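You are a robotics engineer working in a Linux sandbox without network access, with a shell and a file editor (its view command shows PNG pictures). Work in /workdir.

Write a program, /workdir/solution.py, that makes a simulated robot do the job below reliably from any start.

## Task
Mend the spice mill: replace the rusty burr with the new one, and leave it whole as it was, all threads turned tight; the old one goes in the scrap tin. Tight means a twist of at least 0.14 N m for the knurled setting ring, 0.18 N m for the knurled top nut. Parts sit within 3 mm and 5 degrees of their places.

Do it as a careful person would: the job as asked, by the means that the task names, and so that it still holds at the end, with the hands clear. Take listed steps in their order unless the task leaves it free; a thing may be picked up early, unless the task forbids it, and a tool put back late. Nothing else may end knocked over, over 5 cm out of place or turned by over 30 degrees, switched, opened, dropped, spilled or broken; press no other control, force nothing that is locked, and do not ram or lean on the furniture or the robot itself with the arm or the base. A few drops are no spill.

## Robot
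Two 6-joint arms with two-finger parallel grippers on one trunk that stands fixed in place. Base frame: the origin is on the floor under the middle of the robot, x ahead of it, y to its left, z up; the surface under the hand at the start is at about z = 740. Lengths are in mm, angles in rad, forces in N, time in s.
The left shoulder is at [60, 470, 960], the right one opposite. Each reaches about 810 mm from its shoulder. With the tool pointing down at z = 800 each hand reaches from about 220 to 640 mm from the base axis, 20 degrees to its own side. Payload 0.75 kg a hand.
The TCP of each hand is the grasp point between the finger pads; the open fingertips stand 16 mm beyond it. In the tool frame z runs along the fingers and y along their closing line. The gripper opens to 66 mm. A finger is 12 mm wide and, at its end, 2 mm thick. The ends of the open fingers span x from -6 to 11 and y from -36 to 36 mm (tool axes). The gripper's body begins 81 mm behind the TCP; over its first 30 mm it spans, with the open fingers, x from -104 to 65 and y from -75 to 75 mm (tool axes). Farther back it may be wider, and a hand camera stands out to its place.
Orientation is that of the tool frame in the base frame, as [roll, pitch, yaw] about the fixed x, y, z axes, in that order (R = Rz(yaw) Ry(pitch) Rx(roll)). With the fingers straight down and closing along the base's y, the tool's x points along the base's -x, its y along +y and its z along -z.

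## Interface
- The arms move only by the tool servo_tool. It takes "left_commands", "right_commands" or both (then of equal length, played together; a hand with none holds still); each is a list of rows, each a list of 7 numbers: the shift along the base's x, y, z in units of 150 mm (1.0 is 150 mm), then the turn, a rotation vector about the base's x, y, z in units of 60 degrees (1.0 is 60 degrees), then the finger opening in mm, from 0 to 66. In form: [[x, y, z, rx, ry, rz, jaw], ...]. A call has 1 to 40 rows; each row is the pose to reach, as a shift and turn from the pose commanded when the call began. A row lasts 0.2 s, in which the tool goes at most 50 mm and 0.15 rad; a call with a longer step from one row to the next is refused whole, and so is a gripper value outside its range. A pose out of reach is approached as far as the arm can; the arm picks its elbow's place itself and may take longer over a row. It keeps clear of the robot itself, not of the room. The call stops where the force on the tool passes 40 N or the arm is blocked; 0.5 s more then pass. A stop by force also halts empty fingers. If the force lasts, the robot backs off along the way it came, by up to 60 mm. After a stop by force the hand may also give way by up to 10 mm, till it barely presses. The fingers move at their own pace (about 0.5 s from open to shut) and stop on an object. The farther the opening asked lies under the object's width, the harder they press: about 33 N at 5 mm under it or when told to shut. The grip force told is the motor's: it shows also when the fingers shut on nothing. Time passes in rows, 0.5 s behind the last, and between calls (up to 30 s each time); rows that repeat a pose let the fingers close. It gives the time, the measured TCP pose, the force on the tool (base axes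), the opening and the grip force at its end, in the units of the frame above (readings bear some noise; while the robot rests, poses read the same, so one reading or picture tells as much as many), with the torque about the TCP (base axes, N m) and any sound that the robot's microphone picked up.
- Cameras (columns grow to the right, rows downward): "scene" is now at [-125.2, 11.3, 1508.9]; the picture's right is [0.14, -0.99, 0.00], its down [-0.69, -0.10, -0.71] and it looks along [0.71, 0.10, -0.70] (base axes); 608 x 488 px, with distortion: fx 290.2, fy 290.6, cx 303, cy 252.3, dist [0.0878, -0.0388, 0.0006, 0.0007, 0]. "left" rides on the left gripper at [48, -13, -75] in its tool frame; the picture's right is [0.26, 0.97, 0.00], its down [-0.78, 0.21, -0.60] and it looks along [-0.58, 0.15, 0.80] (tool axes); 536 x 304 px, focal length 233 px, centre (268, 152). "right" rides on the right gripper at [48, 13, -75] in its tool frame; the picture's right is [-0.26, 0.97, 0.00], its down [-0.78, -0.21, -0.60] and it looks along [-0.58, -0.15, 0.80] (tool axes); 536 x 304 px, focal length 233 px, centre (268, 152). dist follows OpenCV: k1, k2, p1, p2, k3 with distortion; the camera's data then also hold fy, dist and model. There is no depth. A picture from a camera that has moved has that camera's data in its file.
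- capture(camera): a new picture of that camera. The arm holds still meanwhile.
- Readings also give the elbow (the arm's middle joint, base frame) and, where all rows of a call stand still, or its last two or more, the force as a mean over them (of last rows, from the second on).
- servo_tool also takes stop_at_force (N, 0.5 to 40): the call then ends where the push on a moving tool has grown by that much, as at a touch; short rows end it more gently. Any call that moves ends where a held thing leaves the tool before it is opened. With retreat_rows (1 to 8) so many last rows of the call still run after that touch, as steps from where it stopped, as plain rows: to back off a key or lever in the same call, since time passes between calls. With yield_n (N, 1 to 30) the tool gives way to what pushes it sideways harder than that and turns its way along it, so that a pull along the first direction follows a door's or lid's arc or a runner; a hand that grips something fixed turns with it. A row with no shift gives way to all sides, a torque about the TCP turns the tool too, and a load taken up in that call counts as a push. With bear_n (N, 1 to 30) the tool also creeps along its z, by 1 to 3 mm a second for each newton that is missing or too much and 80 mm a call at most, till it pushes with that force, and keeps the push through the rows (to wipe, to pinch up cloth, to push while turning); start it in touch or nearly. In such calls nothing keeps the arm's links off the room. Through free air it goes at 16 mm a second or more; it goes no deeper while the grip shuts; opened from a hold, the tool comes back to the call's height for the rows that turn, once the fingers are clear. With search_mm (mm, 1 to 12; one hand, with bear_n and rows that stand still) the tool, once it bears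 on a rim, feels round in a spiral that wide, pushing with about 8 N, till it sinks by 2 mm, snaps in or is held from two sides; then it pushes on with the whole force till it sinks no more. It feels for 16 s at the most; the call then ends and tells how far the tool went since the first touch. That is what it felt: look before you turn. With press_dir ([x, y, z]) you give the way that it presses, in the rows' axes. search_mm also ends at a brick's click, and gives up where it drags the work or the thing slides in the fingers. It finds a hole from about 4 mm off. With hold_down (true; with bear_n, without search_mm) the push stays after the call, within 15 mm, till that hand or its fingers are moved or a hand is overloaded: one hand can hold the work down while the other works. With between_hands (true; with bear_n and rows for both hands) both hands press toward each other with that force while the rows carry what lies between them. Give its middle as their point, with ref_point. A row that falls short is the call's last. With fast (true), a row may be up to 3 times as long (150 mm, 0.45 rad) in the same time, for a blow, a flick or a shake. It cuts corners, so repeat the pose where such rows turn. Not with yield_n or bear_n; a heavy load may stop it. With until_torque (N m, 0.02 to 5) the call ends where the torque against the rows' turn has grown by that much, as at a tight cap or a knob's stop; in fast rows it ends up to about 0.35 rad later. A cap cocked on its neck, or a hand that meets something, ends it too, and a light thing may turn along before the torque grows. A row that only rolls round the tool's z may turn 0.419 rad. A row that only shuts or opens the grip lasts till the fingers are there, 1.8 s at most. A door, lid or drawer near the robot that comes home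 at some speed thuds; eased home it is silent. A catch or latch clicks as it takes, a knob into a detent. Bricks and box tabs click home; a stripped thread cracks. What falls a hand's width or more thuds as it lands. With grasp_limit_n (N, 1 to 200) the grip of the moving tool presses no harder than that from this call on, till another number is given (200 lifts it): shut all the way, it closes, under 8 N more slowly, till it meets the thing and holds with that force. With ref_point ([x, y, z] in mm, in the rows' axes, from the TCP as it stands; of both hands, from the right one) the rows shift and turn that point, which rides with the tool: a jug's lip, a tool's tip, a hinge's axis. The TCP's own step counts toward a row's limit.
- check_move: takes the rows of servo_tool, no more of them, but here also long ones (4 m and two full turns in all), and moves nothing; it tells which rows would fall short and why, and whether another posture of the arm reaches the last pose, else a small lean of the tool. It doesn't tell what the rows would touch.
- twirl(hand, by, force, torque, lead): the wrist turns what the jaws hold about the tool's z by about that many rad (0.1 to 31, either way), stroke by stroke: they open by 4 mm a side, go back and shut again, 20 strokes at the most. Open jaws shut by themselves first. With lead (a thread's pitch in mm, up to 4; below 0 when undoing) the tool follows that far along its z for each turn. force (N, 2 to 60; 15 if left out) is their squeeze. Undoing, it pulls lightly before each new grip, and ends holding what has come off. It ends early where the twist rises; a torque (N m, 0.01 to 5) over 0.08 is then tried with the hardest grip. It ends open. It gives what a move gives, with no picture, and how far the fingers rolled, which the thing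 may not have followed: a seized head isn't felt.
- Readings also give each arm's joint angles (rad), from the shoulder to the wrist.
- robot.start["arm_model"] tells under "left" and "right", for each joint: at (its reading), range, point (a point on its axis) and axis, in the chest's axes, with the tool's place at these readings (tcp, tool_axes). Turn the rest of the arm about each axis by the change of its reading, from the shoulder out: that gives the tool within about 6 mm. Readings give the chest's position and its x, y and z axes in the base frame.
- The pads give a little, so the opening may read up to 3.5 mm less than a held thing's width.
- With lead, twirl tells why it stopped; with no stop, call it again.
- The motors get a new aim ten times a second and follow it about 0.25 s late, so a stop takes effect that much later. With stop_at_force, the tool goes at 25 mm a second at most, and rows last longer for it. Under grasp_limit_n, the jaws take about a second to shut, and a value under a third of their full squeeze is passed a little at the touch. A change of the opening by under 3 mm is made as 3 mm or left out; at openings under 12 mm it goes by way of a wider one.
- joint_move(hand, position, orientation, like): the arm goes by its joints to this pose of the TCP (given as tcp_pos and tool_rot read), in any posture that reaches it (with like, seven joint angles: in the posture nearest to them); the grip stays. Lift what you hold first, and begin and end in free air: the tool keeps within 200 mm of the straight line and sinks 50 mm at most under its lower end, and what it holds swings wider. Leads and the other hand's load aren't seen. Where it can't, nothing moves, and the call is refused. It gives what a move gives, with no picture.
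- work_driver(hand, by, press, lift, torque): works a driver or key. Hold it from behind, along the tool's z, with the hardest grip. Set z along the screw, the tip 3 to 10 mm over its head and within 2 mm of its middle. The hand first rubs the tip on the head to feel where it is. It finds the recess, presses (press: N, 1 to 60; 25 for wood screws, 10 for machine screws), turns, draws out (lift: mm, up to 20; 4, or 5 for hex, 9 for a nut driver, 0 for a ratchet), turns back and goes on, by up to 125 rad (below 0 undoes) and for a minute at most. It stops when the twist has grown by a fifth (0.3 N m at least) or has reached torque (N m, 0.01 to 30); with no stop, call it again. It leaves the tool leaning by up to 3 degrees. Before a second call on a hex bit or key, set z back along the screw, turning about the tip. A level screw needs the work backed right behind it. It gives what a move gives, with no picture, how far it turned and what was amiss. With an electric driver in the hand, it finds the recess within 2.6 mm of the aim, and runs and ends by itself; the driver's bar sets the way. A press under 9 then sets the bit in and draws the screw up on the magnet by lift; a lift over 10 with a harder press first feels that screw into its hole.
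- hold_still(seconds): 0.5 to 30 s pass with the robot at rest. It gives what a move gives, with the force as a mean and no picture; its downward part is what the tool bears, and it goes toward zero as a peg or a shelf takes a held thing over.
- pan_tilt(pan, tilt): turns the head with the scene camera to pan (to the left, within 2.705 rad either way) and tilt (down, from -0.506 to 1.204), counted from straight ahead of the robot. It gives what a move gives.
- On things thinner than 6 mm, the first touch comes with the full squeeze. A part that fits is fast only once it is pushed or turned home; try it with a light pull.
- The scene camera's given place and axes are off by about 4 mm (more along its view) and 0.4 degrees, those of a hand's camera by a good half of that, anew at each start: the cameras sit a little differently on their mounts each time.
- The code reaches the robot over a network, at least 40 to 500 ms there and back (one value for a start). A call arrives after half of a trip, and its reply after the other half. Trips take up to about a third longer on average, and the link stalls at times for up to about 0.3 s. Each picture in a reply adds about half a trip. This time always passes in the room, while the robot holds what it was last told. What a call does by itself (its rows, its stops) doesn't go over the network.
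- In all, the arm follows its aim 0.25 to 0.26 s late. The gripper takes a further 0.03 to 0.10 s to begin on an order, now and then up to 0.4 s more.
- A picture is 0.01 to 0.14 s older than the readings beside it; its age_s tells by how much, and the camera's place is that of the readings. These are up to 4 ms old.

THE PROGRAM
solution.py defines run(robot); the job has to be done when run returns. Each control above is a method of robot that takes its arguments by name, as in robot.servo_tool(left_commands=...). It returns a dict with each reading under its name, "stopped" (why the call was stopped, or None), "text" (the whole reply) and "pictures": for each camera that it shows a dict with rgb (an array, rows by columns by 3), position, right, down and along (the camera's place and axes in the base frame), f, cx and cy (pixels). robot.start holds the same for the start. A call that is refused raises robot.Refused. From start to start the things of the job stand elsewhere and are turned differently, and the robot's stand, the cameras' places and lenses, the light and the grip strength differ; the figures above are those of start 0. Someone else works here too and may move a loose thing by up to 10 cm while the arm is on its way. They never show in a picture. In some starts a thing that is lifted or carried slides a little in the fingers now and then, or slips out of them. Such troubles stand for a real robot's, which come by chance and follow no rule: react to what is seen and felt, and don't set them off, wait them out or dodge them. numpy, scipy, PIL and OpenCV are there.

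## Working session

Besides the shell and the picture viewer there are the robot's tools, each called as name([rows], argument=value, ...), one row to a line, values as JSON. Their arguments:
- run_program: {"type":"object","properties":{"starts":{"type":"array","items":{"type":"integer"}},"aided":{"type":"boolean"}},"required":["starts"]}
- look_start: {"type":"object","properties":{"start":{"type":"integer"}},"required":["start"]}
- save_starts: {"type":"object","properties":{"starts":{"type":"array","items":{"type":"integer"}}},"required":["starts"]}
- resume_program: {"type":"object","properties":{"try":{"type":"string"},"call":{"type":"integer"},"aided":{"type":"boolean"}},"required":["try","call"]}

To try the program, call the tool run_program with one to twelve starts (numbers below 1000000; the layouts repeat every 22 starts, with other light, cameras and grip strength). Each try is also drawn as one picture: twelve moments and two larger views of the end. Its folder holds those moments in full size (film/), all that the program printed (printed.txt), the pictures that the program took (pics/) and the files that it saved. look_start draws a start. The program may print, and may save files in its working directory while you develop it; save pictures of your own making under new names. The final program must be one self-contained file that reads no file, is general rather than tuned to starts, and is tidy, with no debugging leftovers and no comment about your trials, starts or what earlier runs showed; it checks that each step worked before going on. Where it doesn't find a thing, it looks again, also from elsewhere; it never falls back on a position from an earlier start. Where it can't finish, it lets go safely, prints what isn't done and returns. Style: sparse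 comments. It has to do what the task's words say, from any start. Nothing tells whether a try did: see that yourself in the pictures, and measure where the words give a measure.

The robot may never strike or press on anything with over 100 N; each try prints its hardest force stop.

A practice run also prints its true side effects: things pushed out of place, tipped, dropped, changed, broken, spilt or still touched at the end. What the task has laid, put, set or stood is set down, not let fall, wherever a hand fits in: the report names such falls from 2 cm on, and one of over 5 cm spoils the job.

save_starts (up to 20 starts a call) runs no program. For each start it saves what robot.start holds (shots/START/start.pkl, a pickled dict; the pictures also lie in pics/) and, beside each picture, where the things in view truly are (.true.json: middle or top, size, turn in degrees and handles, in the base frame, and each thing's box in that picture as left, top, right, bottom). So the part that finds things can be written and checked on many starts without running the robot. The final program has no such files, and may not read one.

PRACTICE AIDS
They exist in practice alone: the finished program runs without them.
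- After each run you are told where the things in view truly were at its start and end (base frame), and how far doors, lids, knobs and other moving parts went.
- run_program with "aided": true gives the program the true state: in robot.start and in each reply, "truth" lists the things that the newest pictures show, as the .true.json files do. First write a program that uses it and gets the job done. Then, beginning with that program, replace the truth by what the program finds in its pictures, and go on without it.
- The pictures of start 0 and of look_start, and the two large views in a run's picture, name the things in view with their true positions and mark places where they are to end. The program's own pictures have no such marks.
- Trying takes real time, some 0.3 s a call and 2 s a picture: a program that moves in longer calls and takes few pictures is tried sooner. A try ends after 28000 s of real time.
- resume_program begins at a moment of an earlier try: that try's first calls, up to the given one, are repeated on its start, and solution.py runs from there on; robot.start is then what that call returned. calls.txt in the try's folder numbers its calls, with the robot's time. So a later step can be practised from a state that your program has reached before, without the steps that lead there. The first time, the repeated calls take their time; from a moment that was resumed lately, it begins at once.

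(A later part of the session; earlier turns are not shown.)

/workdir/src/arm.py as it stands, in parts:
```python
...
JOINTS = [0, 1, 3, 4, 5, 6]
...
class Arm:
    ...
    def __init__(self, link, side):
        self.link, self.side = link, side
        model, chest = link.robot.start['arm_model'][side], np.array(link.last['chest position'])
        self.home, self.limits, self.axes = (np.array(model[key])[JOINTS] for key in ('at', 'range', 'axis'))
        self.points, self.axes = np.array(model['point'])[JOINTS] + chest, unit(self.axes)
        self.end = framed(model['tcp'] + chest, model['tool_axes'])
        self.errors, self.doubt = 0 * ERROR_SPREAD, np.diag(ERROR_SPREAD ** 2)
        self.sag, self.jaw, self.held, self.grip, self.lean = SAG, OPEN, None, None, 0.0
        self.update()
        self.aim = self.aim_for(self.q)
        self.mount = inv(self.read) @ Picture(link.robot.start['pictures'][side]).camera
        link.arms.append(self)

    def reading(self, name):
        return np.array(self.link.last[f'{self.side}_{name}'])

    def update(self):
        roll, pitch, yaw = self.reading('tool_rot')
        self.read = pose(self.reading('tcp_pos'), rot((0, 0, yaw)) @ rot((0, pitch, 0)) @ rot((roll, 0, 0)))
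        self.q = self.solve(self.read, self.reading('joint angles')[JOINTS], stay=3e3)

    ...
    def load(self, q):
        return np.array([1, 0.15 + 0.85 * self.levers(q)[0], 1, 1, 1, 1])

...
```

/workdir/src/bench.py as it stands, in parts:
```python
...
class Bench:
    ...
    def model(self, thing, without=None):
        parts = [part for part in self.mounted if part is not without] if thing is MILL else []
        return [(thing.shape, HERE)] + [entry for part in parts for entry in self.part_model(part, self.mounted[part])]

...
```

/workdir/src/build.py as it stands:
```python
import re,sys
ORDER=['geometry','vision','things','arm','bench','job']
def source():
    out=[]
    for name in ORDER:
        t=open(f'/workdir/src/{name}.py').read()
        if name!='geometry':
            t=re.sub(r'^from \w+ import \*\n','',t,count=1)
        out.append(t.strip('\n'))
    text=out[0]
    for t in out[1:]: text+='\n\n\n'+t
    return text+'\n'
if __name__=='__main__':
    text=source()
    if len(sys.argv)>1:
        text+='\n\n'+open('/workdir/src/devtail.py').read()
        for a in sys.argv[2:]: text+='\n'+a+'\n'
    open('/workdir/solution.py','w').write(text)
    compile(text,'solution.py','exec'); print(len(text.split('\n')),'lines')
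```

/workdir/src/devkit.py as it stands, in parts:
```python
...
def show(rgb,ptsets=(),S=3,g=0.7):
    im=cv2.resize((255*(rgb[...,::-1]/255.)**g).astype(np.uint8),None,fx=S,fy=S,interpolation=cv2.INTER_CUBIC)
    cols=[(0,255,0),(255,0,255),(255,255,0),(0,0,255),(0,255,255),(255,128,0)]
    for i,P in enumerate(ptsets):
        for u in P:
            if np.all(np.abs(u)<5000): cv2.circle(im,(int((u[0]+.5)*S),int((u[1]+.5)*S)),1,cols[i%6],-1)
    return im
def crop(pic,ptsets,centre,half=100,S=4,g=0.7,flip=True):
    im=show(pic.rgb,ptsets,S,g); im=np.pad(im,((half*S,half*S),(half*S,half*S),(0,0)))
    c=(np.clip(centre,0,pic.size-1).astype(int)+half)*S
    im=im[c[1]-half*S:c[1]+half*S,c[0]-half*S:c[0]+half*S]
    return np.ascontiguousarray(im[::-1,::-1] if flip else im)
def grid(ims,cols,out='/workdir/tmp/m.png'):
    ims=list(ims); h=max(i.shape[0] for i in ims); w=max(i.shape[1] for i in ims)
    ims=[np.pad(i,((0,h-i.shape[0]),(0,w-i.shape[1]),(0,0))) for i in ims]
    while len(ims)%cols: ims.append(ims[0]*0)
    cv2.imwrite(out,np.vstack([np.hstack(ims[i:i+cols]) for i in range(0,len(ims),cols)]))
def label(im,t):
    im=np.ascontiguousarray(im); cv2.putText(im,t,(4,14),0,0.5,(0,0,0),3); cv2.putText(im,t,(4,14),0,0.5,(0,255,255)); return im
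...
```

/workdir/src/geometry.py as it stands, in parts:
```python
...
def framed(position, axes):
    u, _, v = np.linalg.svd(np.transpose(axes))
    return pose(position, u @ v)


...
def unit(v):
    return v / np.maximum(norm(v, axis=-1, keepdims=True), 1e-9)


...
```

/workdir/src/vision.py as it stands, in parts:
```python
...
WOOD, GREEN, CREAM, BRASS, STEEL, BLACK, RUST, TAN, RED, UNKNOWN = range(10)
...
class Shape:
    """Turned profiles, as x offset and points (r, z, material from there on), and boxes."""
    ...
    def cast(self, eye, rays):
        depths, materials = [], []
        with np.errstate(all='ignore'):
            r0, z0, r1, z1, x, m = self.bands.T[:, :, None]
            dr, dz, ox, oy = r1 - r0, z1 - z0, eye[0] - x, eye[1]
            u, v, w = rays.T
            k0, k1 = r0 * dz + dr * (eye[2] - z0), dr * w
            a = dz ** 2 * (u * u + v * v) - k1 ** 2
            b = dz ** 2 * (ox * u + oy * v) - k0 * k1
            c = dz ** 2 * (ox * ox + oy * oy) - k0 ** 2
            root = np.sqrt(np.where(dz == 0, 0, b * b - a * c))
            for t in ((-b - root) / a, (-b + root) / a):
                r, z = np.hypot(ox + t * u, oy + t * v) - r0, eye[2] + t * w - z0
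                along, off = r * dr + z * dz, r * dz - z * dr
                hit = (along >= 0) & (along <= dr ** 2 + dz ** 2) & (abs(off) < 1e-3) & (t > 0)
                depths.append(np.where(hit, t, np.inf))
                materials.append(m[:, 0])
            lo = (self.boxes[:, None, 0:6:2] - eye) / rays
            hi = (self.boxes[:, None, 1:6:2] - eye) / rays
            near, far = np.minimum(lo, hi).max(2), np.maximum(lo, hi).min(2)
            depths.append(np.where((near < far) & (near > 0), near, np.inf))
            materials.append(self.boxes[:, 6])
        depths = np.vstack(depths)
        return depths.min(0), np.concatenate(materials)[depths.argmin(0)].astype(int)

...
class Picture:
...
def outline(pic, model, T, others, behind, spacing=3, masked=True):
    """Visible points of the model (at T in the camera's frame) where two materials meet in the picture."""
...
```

View /workdir/runs/016_start1/pics/005_scene.png

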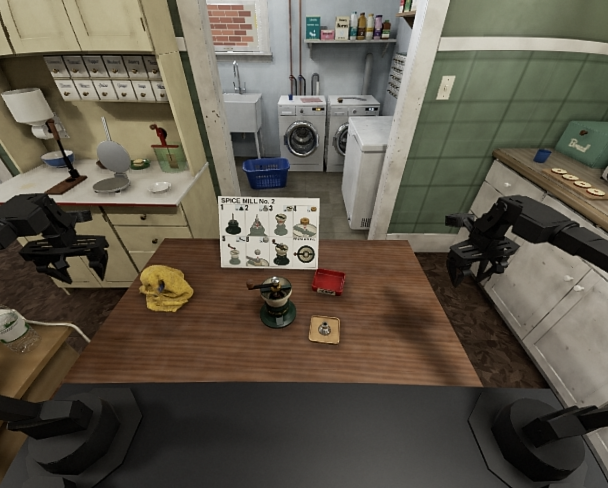

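```bash
cd /workdir/src; python - <<'EOF'
t=open('arm.py').read()
t=t.replace("""        self.points, self.axes = np.array(model['point'])[JOINTS] + chest, unit(self.axes)
        self.end = framed(model['tcp'] + chest, model['tool_axes'])
""","""        self.points, self.end = np.array(model['point'])[JOINTS] + chest, framed(model['tcp'] + chest, model['tool_axes'])
        self.signs = np.r_[[1] * 5, -np.sign(self.axes[5] @ self.end[:3, 2])]  # a positive roll undoes a thread
        self.home, self.axes = self.home * self.signs, unit(self.axes) * self.signs[:, None]
""")
t=t.replace("self.reading('joint angles')[JOINTS], stay=3e3","self.reading('joint angles')[JOINTS] * self.signs, stay=3e3")
open('arm.py','w').write(t)
EOF
cd ..; python src/build.py dev; python - <<'EOF'
import cv2
im=cv2.imread('/workdir/runs/016_start1/pics/005_scene.png')[250:360,290:370]
a=cv2.resize(im,None,fx=6,fy=6,interpolation=cv2.INTER_CUBIC)
b=cv2.imread('/workdir/runs/016_start1/pics/010_right.png'); b=cv2.resize(b,(1164,660))
import numpy as np
cv2.imwrite('/workdir/tmp/m.png',np.hstack([a,b]))
EOF
```

```text
1247 lines[ WARN:0@0.018] global loadsave.cpp:275 findDecoder imread_('/workdir/runs/016_start1/pics/010_right.png'): can't open/read file: check file path/integrity
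Traceback (most recent call last):
  File "<stdin>", line 4, in <module>
cv2.error: OpenCV(4.12.0) /io/opencv/modules/imgproc/src/resize.cpp:4208: error: (-215:Assertion failed) !ssize.empty() in function 'resize'
```

run_program(starts=[1], aided=true)

```text
start 1: the program ran to its end; ended at 92 s after 54 calls; force stops 0; side effects: none; picture: runs/017_start1/film.png
truly, at the start (base frame, mm): spice mill body middle [456.0, 97.0, 826.0], turned -78.0 degrees; new burr middle [387.0, -68.0, 761.0], turned -97.0 degrees; mill hopper middle [457.0, 97.0, 850.0], turned -78.0 degrees; mill crank middle [449.0, 136.0, 907.0], turned -78.0 degrees; knurled setting ring middle [457.0, 97.0, 884.0], turned -78.0 degrees; knurled top nut middle [457.0, 97.0, 910.0], turned -78.0 degrees; rusty burr middle [457.0, 97.0, 827.0], turned -78.0 degrees; scrap tin top [601.0, -96.0, 744.0], turned -104.0 degrees; spare part tray middle [387.0, -68.0, 746.0], turned -97.0 degrees; small yellow t-shirt middle [562.0, 541.0, 774.0], its own corners (two of the hem, then the upper outer ends) [[562.0, 472.0, 742.0], [562.0, 529.0, 741.0], [656.0, 570.0, 741.0], [480.0, 482.0, 745.0]], the middle of its top edge [567.0, 632.0, 741.0], 21% lying open
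truly, at the end (base frame, mm): spice mill body middle [456.0, 97.0, 826.0], turned -78.0 degrees; new burr middle [387.0, -68.0, 761.0], turned -97.0 degrees; mill hopper middle [457.0, 97.0, 850.0], turned -78.0 degrees; mill crank middle [449.0, 136.0, 907.0], turned -78.0 degrees; knurled setting ring middle [457.0, 97.0, 884.0], turned -78.0 degrees; knurled top nut middle [457.0, 97.0, 910.0], turned -78.0 degrees; rusty burr middle [457.0, 97.0, 827.0], turned -78.0 degrees; scrap tin top [601.0, -96.0, 744.0], turned -104.0 degrees; spare part tray middle [387.0, -68.0, 746.0], turned -97.0 degrees; scrap tin middle [601.0, -96.0, 755.0], turned -104.0 degrees; spice mill leaflet middle [786.0, 154.0, 873.0], turned -91.0 degrees
ecent call last):
  File "solution.py", line 1240, in run
    D.job.work(first)
    ~~~~~~~~~~^^^^^^^
  File "solution.py", line 1130, in work
    step(*arguments)
    ~~~~^^^^^^^^^^^^
  File "solution.py", line 1228, in f
    return step(*a)
  File "solution.py", line 1020, in take_off
    self.locate(arm, MILL, CLOSE_VIEWS[::-1], drift=3)
    ~~~~~~~~~~~^^^^^^^^^^^^^^^^^^^^^^^^^^^^^^^^^^^^^^^
  File "solution.py", line 1175, in outer
    r = inner(self, *a, **k)
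  File "solution.py", line 809, in locate
    pics += [pic] * self.sight(survey, thing, pic)
                    ~~~~~~~~~~^^^^^^^^^^^^^^^^^^^^
  File "solution.py", line 1175, in outer
    r = inner(self, *a, **k)
  File "solution.py", line 784, in sight
    fit = best_fit(pic, self.model(thing), pic.camera @ T, 4 * spread, radius, yaws,
                   self.others(pic, thing, survey.arm))
  File "solution.py", line 1203, in best_fit
    t0 = time.process_time(); fit = _best(pic, model, T, spread, radius, yaws, others, *a, **k)
                                    ~~~~~^^^^^^^^^^^^^^^^^^^^^^^^^^^^^^^^^^^^^^^^^^^^^^^^^^^^^^
  File "solution.py", line 302, in best_fit
    for start in scan(pic, model, T, radius, yaws, others)]
                 ~~~~^^^^^^^^^^^^^^^^^^^^^^^^^^^^^^^^^^^^^
  File "solution.py", line 288, in scan
    X, _, normal, contrast = outline(pic, model, view @ centre, others, behind, masked=False)
                             ~~~~~~~^^^^^^^^^^^^^^^^^^^^^^^^^^^^^^^^^^^^^^^^^^^^^^^^^^^^^^^^^
  File "solution.py", line 215, in outline
    (da, a), (db, b) = (cast(things, pic.rays(uv + side * normal), behind) for side in (-0.15, 0.15))
    ^^^^^^^^^^^^^^^^
  File "solution.py", line 215, in <genexpr>
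    (da, a), (db, b) = (cast(things, pic.rays(uv + side * normal), behind) for side in (-0.15, 0.15))
                        ~~~~^^^^^^^^^^^^^^^^^^^^^^^^^^^^^^^^^^^^^^^^^^^^^^
  File "solution.py", line 198, in cast
    d, m = shape.cast(inv(T)[:3, 3], rays @ T[:3, :3])
           ~~~~~~~~~~^^^^^^^^^^^^^^^^^^^^^^^^^^^^^^^^^
  File "solution.py", line 136, in cast
    return depths.min(0), np.concatenate(materials)[depths.argmin(0)].astype(int)
           ~~~~~~~~~~^^^
    return umr_minimum(a, axis, None, out, keepdims, initial, where)
ValueError: zero-size array to reduction operation minimum which has no identity
  #54 92s end, wall 125
```

```bash
cd /workdir; grep -v '^ \+[~^]' runs/017_start1/printed.txt | head -24; grep -E 'fit|sight|==' runs/017_start1/log.txt | cut -c1-150 | tail -44; ls runs/017_start1 runs/017_start1/pics | head -30
```

```text
find the mill, the tray and the tin
  #0 0s == step 0 overview wall 0
  #3 7s scene mill [453.1 100.4 740.0] yaw -79.8 tilt 0.0 TRUE#3 [456.0, 97.0] foot 740.0 yaw -78.0 tilt 0
  #4 7s scene tray [389.6 -65.6 740.0] yaw -7.1 tilt 0.0 
  #5 7s scene scrap tin [622.6 -96.7 740.0] yaw 78.4 tilt 0.0 TRUE#5 [601.0, -96.0] foot 0 yaw -104.0 tilt None
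find the new burr
  #5 7s == step 1 find_spare wall 15
  #25 36s located tray [389.2 -67.0 740.0] yaw -3.1 tilt 0.0 TRUE#25 [387.0, -68.0] foot 740.0 yaw -97.0 tilt 0
  #31 42s located new burr [388.7 -67.2 744.0] yaw -3.1 tilt 0.0 TRUE#31 [387.0, -68.0] foot 744.0 yaw -97.0 tilt 0
measure the mill
  #33 48s == step 2 measure_mill wall 61
  #51 90s located mill [454.4 100.0 740.0] yaw -78.3 tilt 0.0 TRUE#51 [456.0, 97.0] foot 740.0 yaw -78.0 tilt 0
  #52 90s spot rusty burr [300.0 100.0 740.0] yaw -57.0 tilt 0.0
take off the top nut
  #52 90s == step 3 take_off top nut wall 123
Traceback (most recent call last):
  File "solution.py", line 1240, in run
    D.job.work(first)
  File "solution.py", line 1130, in work
    step(*arguments)
  File "solution.py", line 1228, in f
    return step(*a)
  File "solution.py", line 1020, in take_off
    self.locate(arm, MILL, CLOSE_VIEWS[::-1], drift=3)
== step 0
    fit r 400 yaws 8 cpu 1.5 ('like 0.91 share 0.94 n 93', '[453.1 100.4 740.0] yaw -79.8 tilt 0.0')
    fit r 400 yaws 8 cpu 0.7 ('like 0.89 share 0.88 n 49', '[389.6 -65.6 740.0] yaw -7.1 tilt 0.0')
    fit r 400 yaws 8 cpu 0.9 ('like 0.66 share 0.63 n 60', '[622.6 -96.7 740.0] yaw 78.4 tilt 0.0')
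== step 1
    fit r 82 yaws 9 cpu 1.8 ('like 0.79 share 0.80 n 138', '[392.4 -67.2 738.3] yaw -9.8 tilt 0.7')
    sight True misfit 0.3
    fit r 9 yaws 1 cpu 0.1 ('like 0.78 share 0.84 n 191', '[388.2 -64.4 741.4] yaw -9.4 tilt 0.4')
    sight True misfit 1.7
    fit r 15 yaws 1 cpu 0.1 ('like 0.81 share 0.83 n 177', '[385.1 -65.6 740.1] yaw -9.4 tilt 1.3')
    sight True misfit 5.2
    fit r 6 yaws 1 cpu 0.1 ('like 0.84 share 0.83 n 144', '[389.9 -66.5 739.9] yaw -9.2 tilt 0.4')
    sight True misfit 7.0
    fit r 5 yaws 1 cpu 0.1 ('like 0.75 share 0.78 n 168', '[389.9 -64.9 741.2] yaw -8.1 tilt 3.1')
    sight True misfit 31.9
    fit r 5 yaws 1 cpu 0.1 ('like 0.75 share 0.80 n 102', '[388.2 -68.3 740.6] yaw -2.9 tilt 0.9')
    sight True misfit 42.2
    fit r 5 yaws 1 cpu 0.1 ('like 0.69 share 0.73 n 233', '[389.4 -67.5 740.2] yaw -3.6 tilt 0.6')
    sight True misfit 45.0
    fit r 4 yaws 1 cpu 0.1 ('like 0.81 share 0.79 n 175', '[388.8 -67.3 740.1] yaw -3.4 tilt 0.3')
    sight True misfit 46.1
    fit r 27 yaws 1 cpu 0.1 ('like 0.97 share 0.93 n 43', '[388.5 -67.2 742.6] yaw -2.8 tilt 0.2')
    sight True misfit 0.2
    fit r 6 yaws 1 cpu 0.0 ('like 0.65 share 0.67 n 52', '[389.2 -66.9 741.7] yaw -3.2 tilt 0.2')
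    sight True misfit 1.3
== step 2
    fit r 99 yaws 53 cpu 16.7 ('like 0.79 share 0.93 n 258', '[439.9 94.2 742.4] yaw -76.7 tilt 3.0')
    sight True misfit 1.8
    fit r 7 yaws 1 cpu 0.2 ('like 0.85 share 0.88 n 417', '[452.5 101.4 739.1] yaw -78.3 tilt 0.3')
    sight True misfit 2.8
    fit r 16 yaws 1 cpu 0.2 ('like 0.54 share 0.68 n 502', '[461.5 103.9 741.0] yaw -78.1 tilt 0.1')
    sight True misfit 7.7
    fit r 7 yaws 1 cpu 0.3 ('like 0.56 share 0.74 n 477', '[455.2 100.5 740.8] yaw -78.1 tilt 0.2')
    sight True misfit 8.8
    fit r 9 yaws 1 cpu 0.2 ('like 0.82 share 0.80 n 314', '[451.8 100.8 737.8] yaw -77.2 tilt 0.4')
    sight True misfit 13.1
    fit r 6 yaws 1 cpu 0.2 ('like 0.83 share 0.84 n 443', '[455.0 101.1 739.6] yaw -79.4 tilt 0.3')
    sight True misfit 15.2
    fit r 6 yaws 1 cpu 0.3 ('like 0.80 share 0.82 n 540', '[454.9 98.9 740.1] yaw -79.2 tilt 0.4')
    sight True misfit 17.8
    fit r 5 yaws 1 cpu 0.3 ('like 0.91 share 0.92 n 536', '[454.6 99.5 740.0] yaw -79.1 tilt 0.2')
    sight True misfit 18.6
== step 3
runs/017_start1:
calls.txt
film
film.png
fits.pkl
log.txt
pics
printed.txt
snap_0000_step00.pkl
snap_0005_step01.pkl
snap_0033_step02.pkl
snap_0052_step03.pkl
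solution.py

runs/017_start1/pics:
000_left.json
000_left.png
000_right.json
000_right.png
000_scene.json
000_scene.png
004_scene.json
004_scene.png
005_scene.json
005_scene.png
006_scene.json
006_scene.png
009_right.json
009_right.png
012_right.json
```

```bash
cd /workdir/src; python - <<'EOF'
t=open('vision.py').read()
t=t.replace("depths, materials = [], []\n","depths, materials = [np.full((1, len(rays)), np.inf)], [[UNKNOWN]]\n")
open('vision.py','w').write(t)
EOF
cat > vf.py <<'EOF'
import sys,os
from devkit import *
def load_pic(run,n):
    f=glob.glob(f'{run}/pics/{n+1:03d}_*.png')[0]
    d=json.load(open(f[:-4]+'.json')); d['rgb']=cv2.imread(f)[...,::-1].copy()
    return Picture(d)
def shp(b,x):
    s=Shape(); s.bands,s.boxes=b,x; return s
if __name__=='__main__':
    run=glob.glob('/workdir/runs/%s*'%sys.argv[1])[0]; lo,hi=int(sys.argv[2]),int(sys.argv[3]); half=int(sys.argv[4]) if len(sys.argv)>4 else 100
    ims=[]
    for n,cam,fit,model,others in pickle.load(open(run+'/fits.pkl','rb')):
        if not lo<=n<=hi: continue
        pic=load_pic(run,n); model=[(shp(b,x),at) for b,x,at in model]; others=[(shp(b,x),at) for b,x,at in others]
        if fit:
            uv=outline(pic,model,fit[0],others,WOOD)[1]
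            ims.append(label(crop(pic,[uv],uv.mean(0) if len(uv) else pic.centre,half,max(1,int(round(200/half))),flip=False),'%d %.2f'%(n,fit[1])))
        else: ims.append(label(crop(pic,[],pic.centre,half,max(1,int(round(200/half))),flip=False),'%d none'%n))
    grid(ims,min(4,len(ims)))
EOF
python vf.py 017 5 31 100; cd ..; python src/build.py dev "RESUME='/workdir/runs/017_start1/snap_0052_step03.pkl'"
```

```text
1249 linesTraceback (most recent call last):
  File "/workdir/src/vf.py", line 14, in <module>
    pic=load_pic(run,n); model=[(shp(b,x),at) for b,x,at in model]; others=[(shp(b,x),at) for b,x,at in others]
  File "/workdir/src/vf.py", line 4, in load_pic
    f=glob.glob(f'{run}/pics/{n+1:03d}_*.png')[0]
      ~~~~~~~~~~~~~~~~~~~~~~~~~~~~~~~~~~~~~~~~^^^
IndexError: list index out of range
```

View /workdir/tmp/m.png

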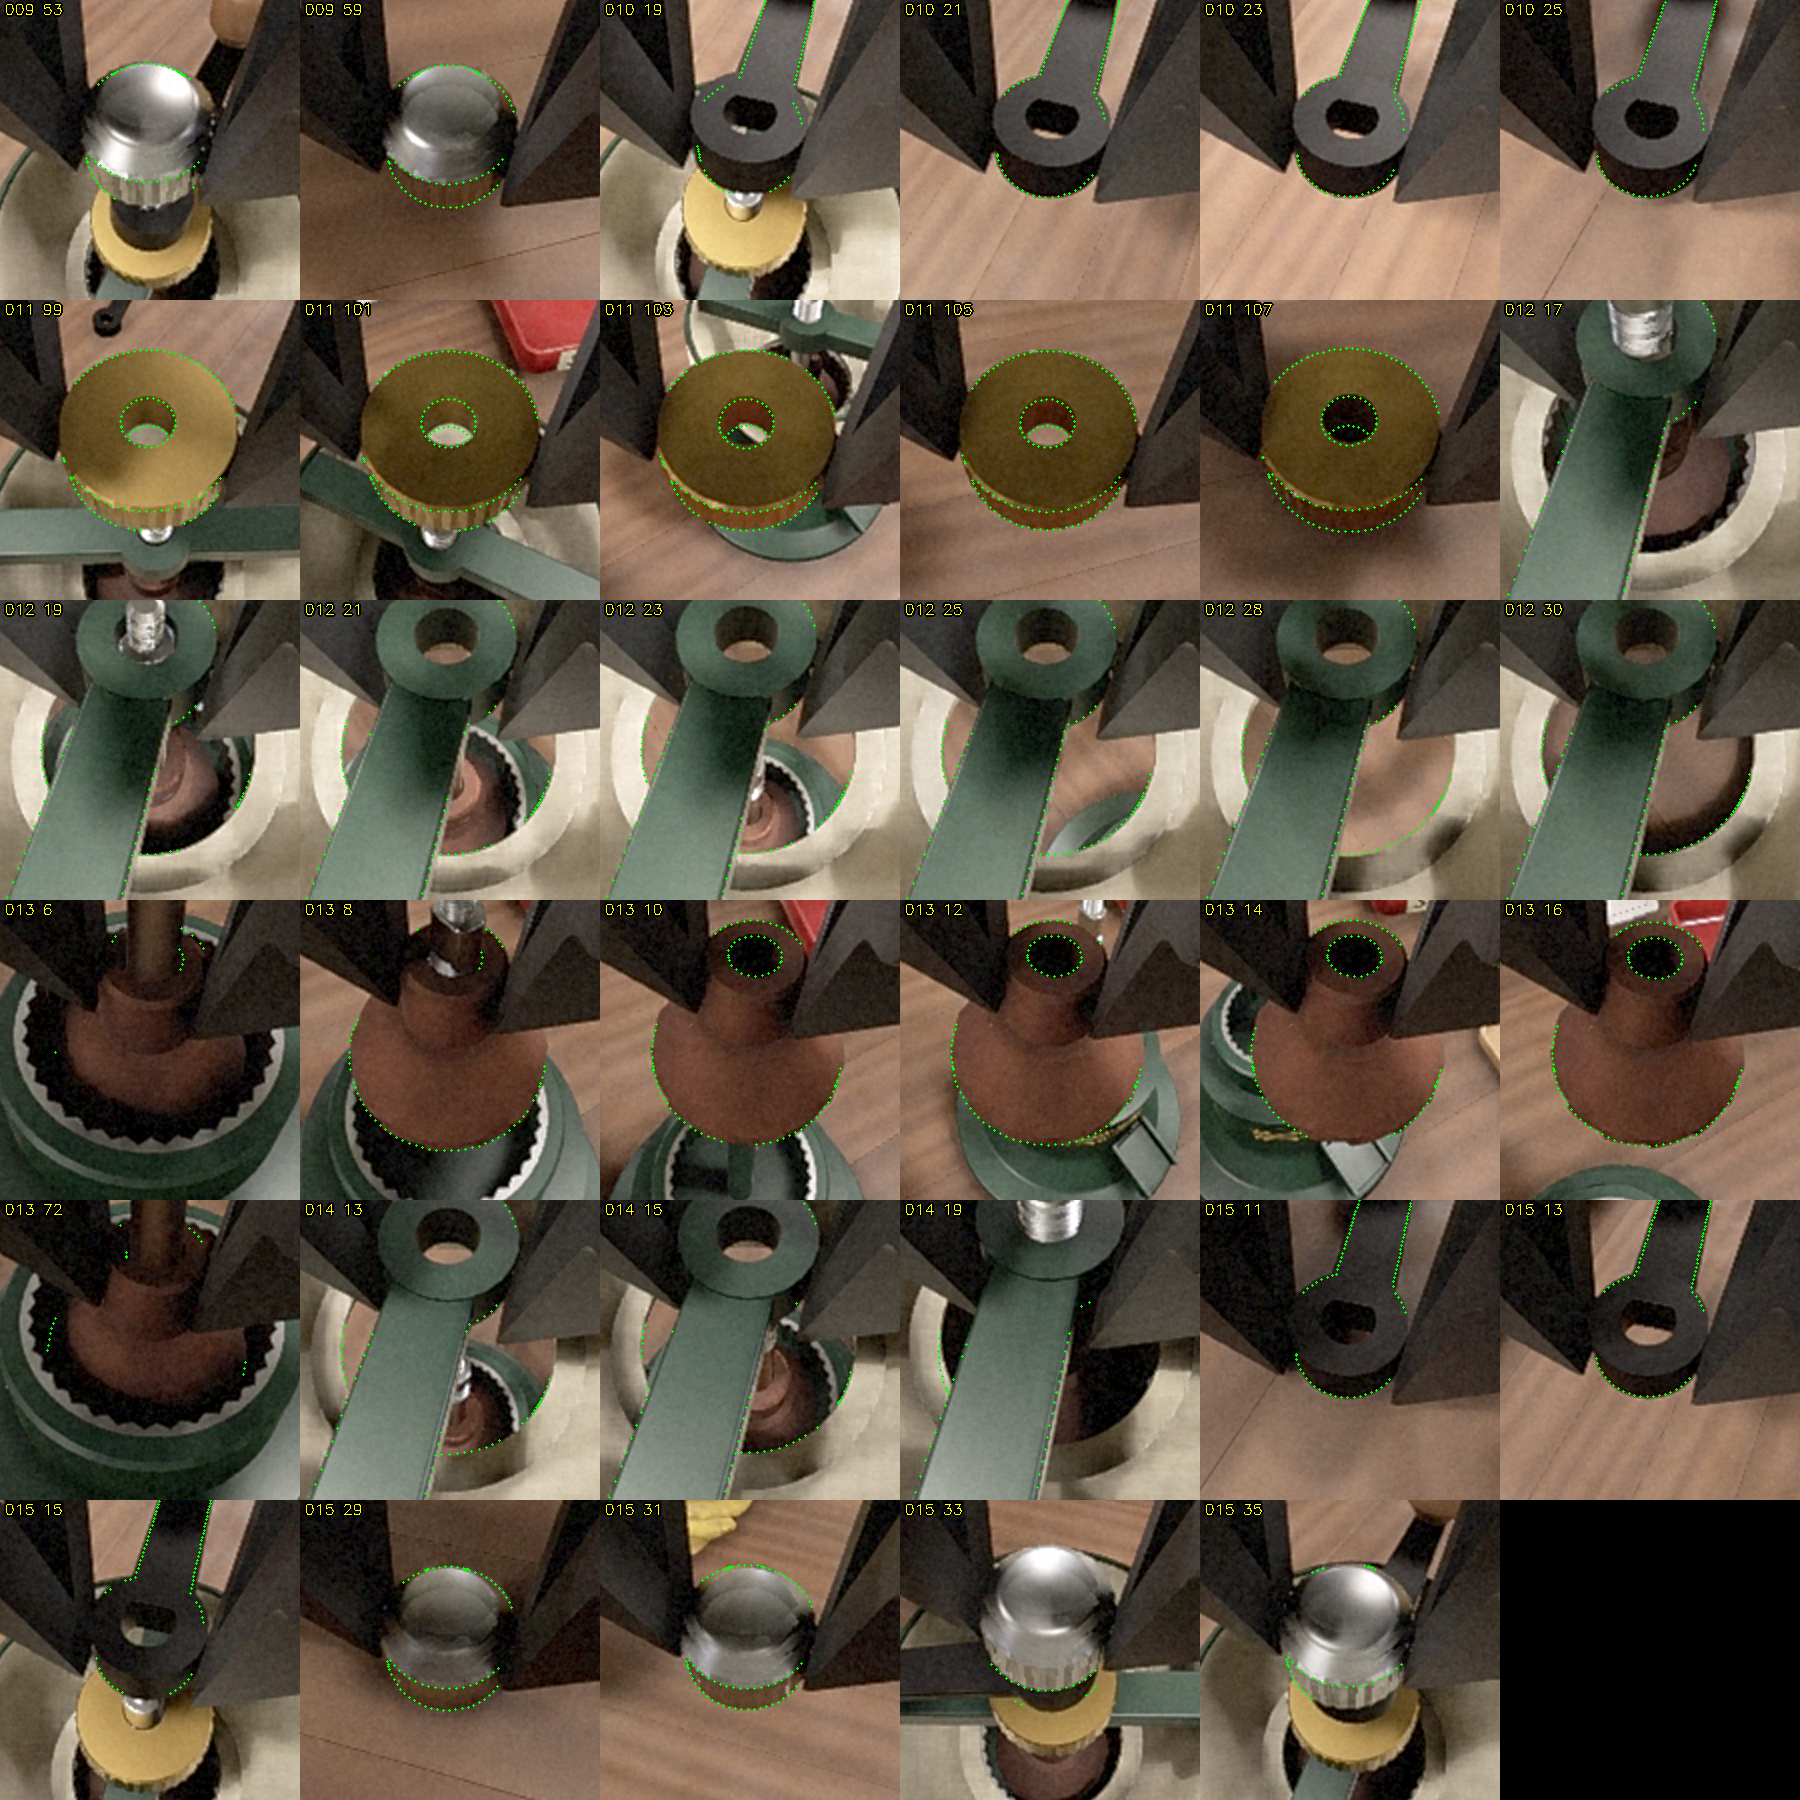

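```bash
cd /workdir; ls runs/017_start1/pics/*.png | xargs -n1 basename | tr '\n' ' '; grep capture runs/017_start1/calls.txt | cut -d' ' -f1 | tr '\n' ' '
```

```text
000_left.png 000_right.png 000_scene.png 004_scene.png 005_scene.png 006_scene.png 009_right.png 012_right.png 014_right.png 017_right.png 020_right.png 024_right.png 027_right.png 030_right.png 033_right.png 037_right.png 042_left.png 045_left.png 047_left.png 050_left.png 053_left.png 057_left.png 060_left.png 062_left.png 063_scene.png 065_left.png 3 4 5 8 10 12 14 17 20 23 25 28 31 35 37 39 41 44 47 49 51 52 54 
```

```bash
cd /workdir/src; python - <<'EOF'
t=open('vf.py').read()
t=t.replace("""    f=glob.glob(f'{run}/pics/{n+1:03d}_*.png')[0]
""","""    calls=[int(l.split()[0]) for l in open(run+'/calls.txt') if 'capture' in l]
    files=sorted(glob.glob(run+'/pics/*.png'),key=lambda f:int(os.path.basename(f).split('_')[0]))
    f=files[calls.index(n)-len(calls)]
""")
open('vf.py','w').write(t)
EOF
python vf.py 017 5 31 100 && echo ok
```

```text
ok
```

resume_program(try="017_start1", call=52, aided=true)

```text
start 1: the program ran to its end; ended at 414 s after 204 calls; force stops 0; side effects: none; picture: runs/018_start1/film.png
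truly, at the start (base frame, mm): spice mill body middle [456.0, 97.0, 826.0], turned -78.0 degrees; new burr middle [387.0, -68.0, 761.0], turned -97.0 degrees; mill hopper middle [457.0, 97.0, 850.0], turned -78.0 degrees; mill crank middle [449.0, 136.0, 907.0], turned -78.0 degrees; knurled setting ring middle [457.0, 97.0, 884.0], turned -78.0 degrees; knurled top nut middle [457.0, 97.0, 910.0], turned -78.0 degrees; rusty burr middle [457.0, 97.0, 827.0], turned -78.0 degrees; scrap tin top [601.0, -96.0, 744.0], turned -104.0 degrees; spare part tray middle [387.0, -68.0, 746.0], turned -97.0 degrees; small yellow t-shirt middle [562.0, 541.0, 774.0], its own corners (two of the hem, then the upper outer ends) [[562.0, 472.0, 742.0], [562.0, 529.0, 741.0], [656.0, 570.0, 741.0], [480.0, 482.0, 745.0]], the middle of its top edge [567.0, 632.0, 741.0], 21% lying open
truly, at the end (base frame, mm): spice mill body middle [456.0, 97.0, 826.0], turned -78.0 degrees; new burr middle [387.0, -68.0, 761.0], turned -97.0 degrees; mill hopper middle [414.0, 395.0, 768.0], turned -46.0 degrees; mill crank middle [332.0, 277.0, 756.0], turned -71.0 degrees; knurled setting ring middle [552.0, 261.0, 746.0], turned -59.0 degrees; knurled top nut middle [463.0, 307.0, 749.0], turned 94.0 degrees; rusty burr middle [616.0, -95.0, 761.0], turned -123.0 degrees; spare part tray middle [387.0, -68.0, 746.0], turned -97.0 degrees; scrap tin middle [601.0, -96.0, 755.0], turned -104.0 degrees; small yellow t-shirt middle [562.0, 541.0, 774.0], its own corners (two of the hem, then the upper outer ends) [[562.0, 472.0, 742.0], [562.0, 529.0, 741.0], [656.0, 570.0, 741.0], [480.0, 482.0, 745.0]], the middle of its top edge [567.0, 632.0, 741.0], 21% lying open
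 395.7 759.7] yaw -45.7 tilt 0.4 TRUE#197 [413.0, 395.0] foot 759.0 yaw -46.0 tilt 1
  #203 342s located hopper [411.5 395.2 740.0] yaw -45.7 tilt 0.0 TRUE#203 [414.0, 395.0] foot 740.0 yaw -46.0 tilt 0
take off the rusty burr
  #203 342s == step 7 take_off rusty burr wall 490
  #210 351s located mill [454.8 99.5 740.0] yaw -78.0 tilt 0.0 TRUE#210 [456.0, 97.0] foot 740.0 yaw -78.0 tilt 0
  #217 363s spot rusty burr [305.0 135.0 740.0] yaw -88.4 tilt 0.0
  #220 367s grip rusty burr shift [-0.84  0.3   2.57] turn [-0.12  2.15 -0.  ] now [306.4 133.6 755.9] yaw -88.6 tilt 2.1 TRUE#220 [307.0, 132.0] foot 758.0 yaw -89.0 tilt 0
  #226 373s located rusty burr [305.6 134.0 740.0] yaw -88.4 tilt 0.0 TRUE#226 [305.0, 133.0] foot 740.0 yaw -88.0 tilt 0
put the rusty burr in the scrap tin
  #226 373s == step 8 scrap wall 527
  #229 378s scene scrap tin [623.1 -99.5 740.0] yaw 74.2 tilt 0.0 TRUE#229 [601.0, -96.0] foot 0 yaw -104.0 tilt None
  #234 384s located scrap tin [613.0 -97.5 740.0] yaw 77.5 tilt 0.0 TRUE#234 [601.0, -96.0] foot 740.0 yaw -104.0 tilt 0
  #239 391s located rusty burr [309.9 135.7 740.0] yaw -88.4 tilt 0.0 TRUE#239 [305.0, 133.0] foot 740.0 yaw -88.0 tilt 0
  #248 405s grip rusty burr shift [-0.22 -0.62 -1.17] turn [-0.05  1.33  0.  ] now [617.4 -99.6 766.5] yaw -122.1 tilt 1.5 TRUE#248 [617.0, -95.0] foot 761.0 yaw -123.0 tilt 1
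  #253 410s located rusty burr [618.2 -99.0 744.0] yaw -122.2 tilt 0.0 TRUE#253 [616.0, -95.0] foot 744.0 yaw -123.0 tilt 0
fetch the new burr
  #253 410s == step 9 fetch wall 572
  #256 414s NOT sighted new burr like 0.26
Traceback (most recent call last):
  File "solution.py", line 1240, in run
    D.job.work(first)
    ~~~~~~~~~~^^^^^^^
  File "solution.py", line 1130, in work
    step(*arguments)
    ~~~~^^^^^^^^^^^^
  File "solution.py", line 1228, in f
    return step(*a)
  File "solution.py", line 1037, in fetch
    self.pick(self.right, NEW_BURR, FAR_LEAN)
    ~~~~~~~~~^^^^^^^^^^^^^^^^^^^^^^^^^^^^^^^^
  File "solution.py", line 942, in pick
    self.locate(arm, part, ((0.1, roll, 200), (0.1, roll, 45)), drift=8, swing=0.08)
    ~~~~~~~~~~~^^^^^^^^^^^^^^^^^^^^^^^^^^^^^^^^^^^^^^^^^^^^^^^^^^^^^^^^^^^^^^^^^^^^^
  File "solution.py", line 1175, in outer
    r = inner(self, *a, **k)
  File "solution.py", line 809, in locate
    pics += [pic] * self.sight(survey, thing, pic)
            ~~~~~~^~~~~~~~~~~~~~~~~~~~~~~~~~~~~~~~
TypeError: can't multiply sequence by non-int of type 'numpy.bool'
  #256 414s end, wall 576
```

```bash
cd /workdir; grep -v '^ \+[~^]' runs/018_start1/printed.txt | head -36 | cut -c1-190
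```

```text
take off the top nut
  #52 90s == step 3 take_off top nut wall 83
  #57 95s located mill [454.4 100.1 740.0] yaw -78.3 tilt 0.0 TRUE#57 [456.0, 97.0] foot 740.0 yaw -78.0 tilt 0
  #100 189s loose True
  #103 190s spot top nut [460.0 310.0 740.0] yaw -107.0 tilt 0.0
  #106 198s grip top nut shift [-0.78 -0.01  0.77] turn [-0.07  1.07 -0.  ] now [462.6 307.4 757.3] yaw 97.5 tilt 0.6 TRUE#106 [465.0, 306.0] foot 757.0 yaw 94.0 tilt 1
  #111 204s located top nut [461.1 308.2 740.0] yaw 97.8 tilt 0.0 TRUE#111 [463.0, 307.0] foot 740.0 yaw 94.0 tilt 0
take off the crank
  #111 204s == step 4 take_off crank wall 300
  #117 212s located mill [454.6 100.0 740.0] yaw -79.2 tilt 0.0 TRUE#117 [456.0, 97.0] foot 740.0 yaw -78.0 tilt 0
  #126 223s spot crank [343.0 242.2 740.0] yaw -71.1 tilt 0.0
  #129 227s grip crank shift [-0.5   0.05 -3.58] turn [-0.01  1.26 -3.53] now [343.7 239.7 761.0] yaw -67.6 tilt 2.0 TRUE#129 [332.0, 278.0] foot 746.0 yaw -70.0 tilt 9
  #134 233s located crank [343.2 241.2 740.0] yaw -70.1 tilt 0.0 TRUE#134 [332.0, 277.0] foot 740.0 yaw -71.0 tilt 0
take off the setting ring
  #134 233s == step 5 take_off setting ring wall 335
  #141 242s located mill [454.4 99.8 740.0] yaw -78.3 tilt 0.0 TRUE#141 [456.0, 97.0] foot 740.0 yaw -78.0 tilt 0
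  #166 292s loose True
  #169 295s spot setting ring [550.0 265.0 740.0] yaw -108.2 tilt 0.0
  #172 302s grip setting ring shift [-0.5  -0.09  0.8 ] turn [ 0.02 -0.53  0.  ] now [547.9 263.9 755.8] yaw 96.0 tilt 0.9 TRUE#172 [550.0, 263.0] foot 757.0 yaw -60.0 tilt 1
  #179 310s located setting ring [550.6 262.6 740.0] yaw 96.4 tilt 0.0 TRUE#179 [552.0, 261.0] foot 740.0 yaw -59.0 tilt 0
take off the hopper
  #179 310s == step 6 take_off hopper wall 456
  #185 318s located mill [454.6 99.6 740.0] yaw -78.0 tilt 0.0 TRUE#185 [456.0, 97.0] foot 740.0 yaw -78.0 tilt 0
  #194 331s spot hopper [410.0 395.0 740.0] yaw -46.1 tilt 0.0
  #197 335s grip hopper shift [-0.64  0.15 -0.64] turn [0.15 0.45 0.42] now [410.1 395.7 759.7] yaw -45.7 tilt 0.4 TRUE#197 [413.0, 395.0] foot 759.0 yaw -46.0 tilt 1
  #203 342s located hopper [411.5 395.2 740.0] yaw -45.7 tilt 0.0 TRUE#203 [414.0, 395.0] foot 740.0 yaw -46.0 tilt 0
take off the rusty burr
  #203 342s == step 7 take_off rusty burr wall 490
  #210 351s located mill [454.8 99.5 740.0] yaw -78.0 tilt 0.0 TRUE#210 [456.0, 97.0] foot 740.0 yaw -78.0 tilt 0
  #217 363s spot rusty burr [305.0 135.0 740.0] yaw -88.4 tilt 0.0
  #220 367s grip rusty burr shift [-0.84  0.3   2.57] turn [-0.12  2.15 -0.  ] now [306.4 133.6 755.9] yaw -88.6 tilt 2.1 TRUE#220 [307.0, 132.0] foot 758.0 yaw -89.0 tilt 0
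  #226 373s located rusty burr [305.6 134.0 740.0] yaw -88.4 tilt 0.0 TRUE#226 [305.0, 133.0] foot 740.0 yaw -88.0 tilt 0
put the rusty burr in the scrap tin
  #226 373s == step 8 scrap wall 527
  #229 378s scene scrap tin [623.1 -99.5 740.0] yaw 74.2 tilt 0.0 TRUE#229 [601.0, -96.0] foot 0 yaw -104.0 tilt None
  #234 384s located scrap tin [613.0 -97.5 740.0] yaw 77.5 tilt 0.0 TRUE#234 [601.0, -96.0] foot 740.0 yaw -104.0 tilt 0
```

View /workdir/tmp/m.png

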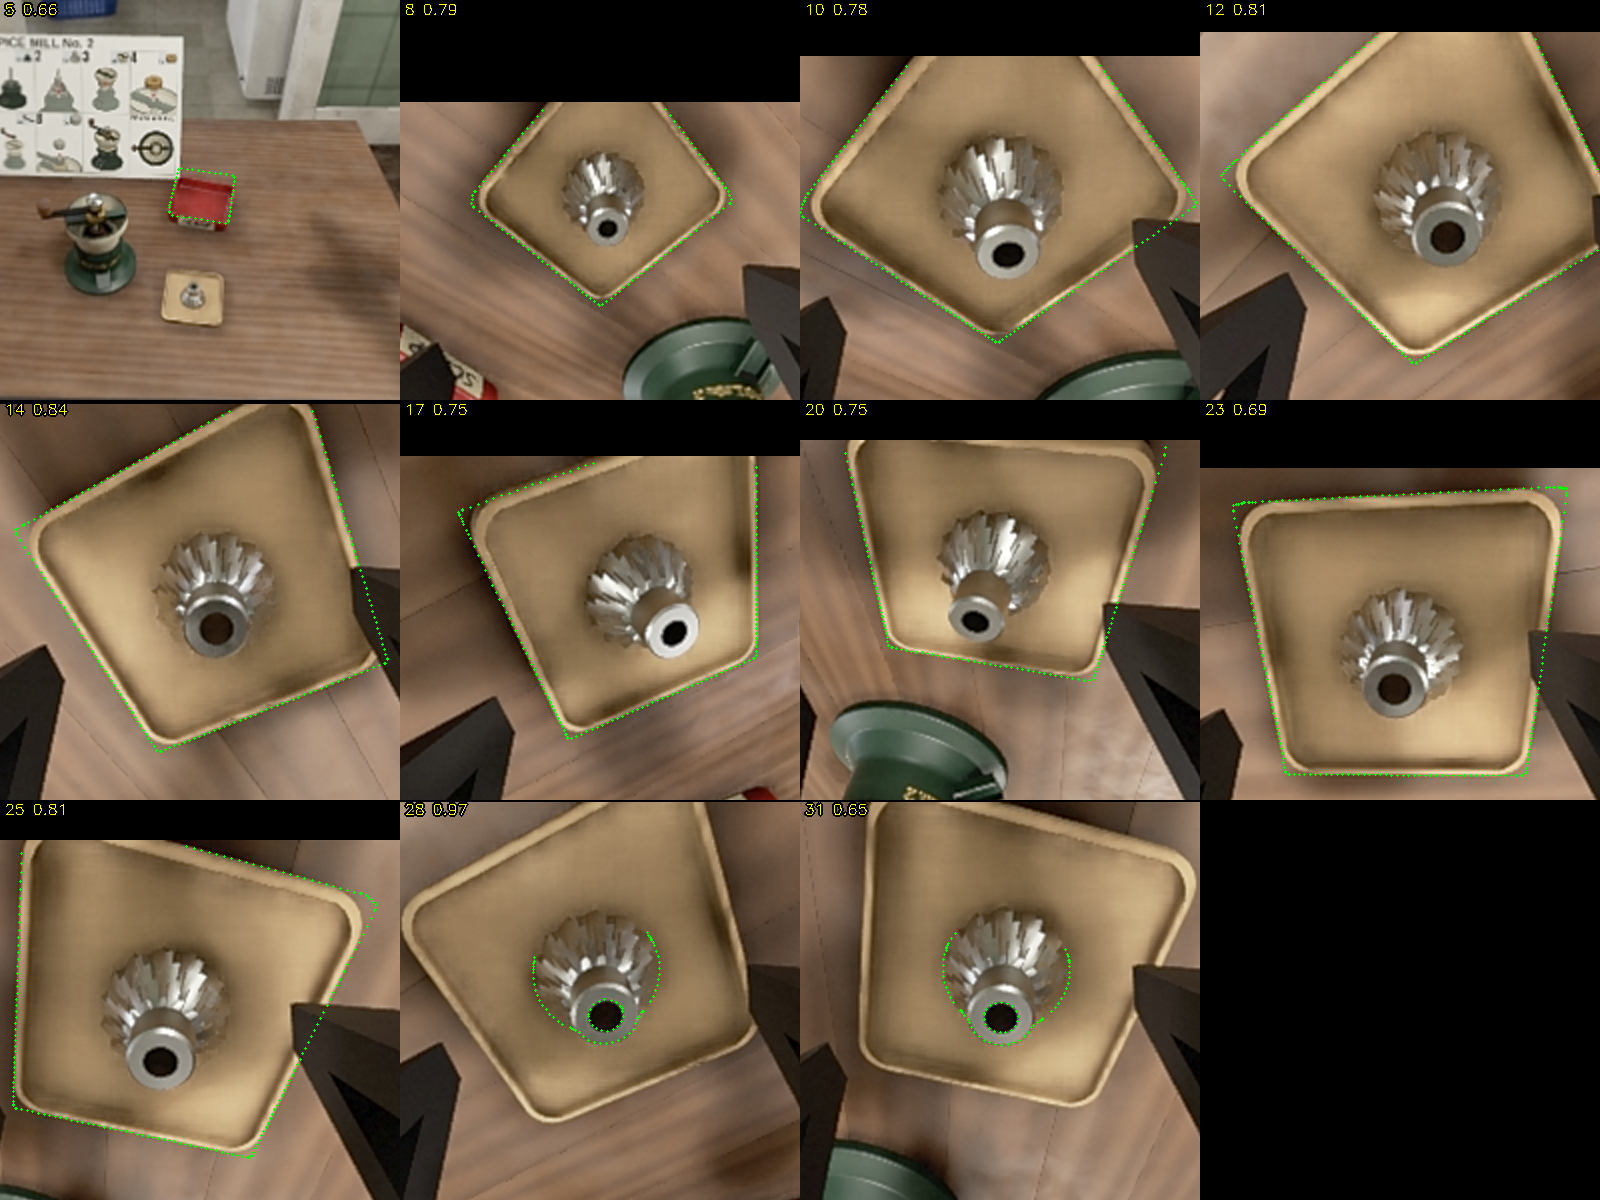

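```bash
cd /workdir/src; cat > _v2.py <<'EOF'
from vf import *
r17='/workdir/runs/017_start1'; r18='/workdir/runs/018_start1'
ims=[]
for run,n in ((r17,17),(r17,20),(r18,231),(r18,234),(r18,253),(r18,256)):
    try: p=load_pic(run,n)
    except ValueError: print('no',n); continue
    ims.append(label(show(p.rgb,S=2),str(n))[:, 130:950])
grid(ims,2)
EOF
grep captu ../runs/018_start1/log.txt | tail -9 | cut -c1-90; python _v2.py && echo ok
```

```text
226 372.6 captu l 0 {'camera': 'left'} p [290.7 152.6 815.4] j6 -0.03 F [ 1.3 -2.3 -1.1] T
229 377.5 captu l 0 {'camera': 'scene'} p [ 340.2  539.7 1049.6] j6 0.02 F [-1.7 -0.5 -2.5
232 382.1 captu r 0 {'camera': 'right'} p [ 549.4 -146.6  941.4] j6 -0.14 F [3.7 1.8 0.2] 
234 384.1 captu r 0 {'camera': 'right'} p [ 571.8 -124.5  851.8] j6 -0.08 F [-3.8 -2.3  0.
237 388.8 captu r 0 {'camera': 'right'} p [282.8  85.2 966.7] j6 -0.08 F [-2.2 -4.2 -1.9] 
239 390.9 captu r 0 {'camera': 'right'} p [300.7 116.1 813.2] j6 -0.08 F [-2.3 -5.3  0.6] 
248 404.6 captu r 0 {'camera': 'right'} p [ 614.9 -100.3  804.1] j6 -0.06 F [-4.4 -3.9 -0.
253 410.2 captu r 0 {'camera': 'right'} p [ 590.8 -115.6  816.1] j6 -0.13 F [ 4.2  3.4 -1.
256 414.2 captu r 0 {'camera': 'right'} p [367.8 -93.  977.2] j6 -0.07 F [2.6 2.9 1.3] Tz 
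no 231
ok
```

```bash
cd /workdir/src; sed -i 's/(r18,231)/(r18,232)/' _v2.py; python _v2.py && echo ok
```

```text
ok
```

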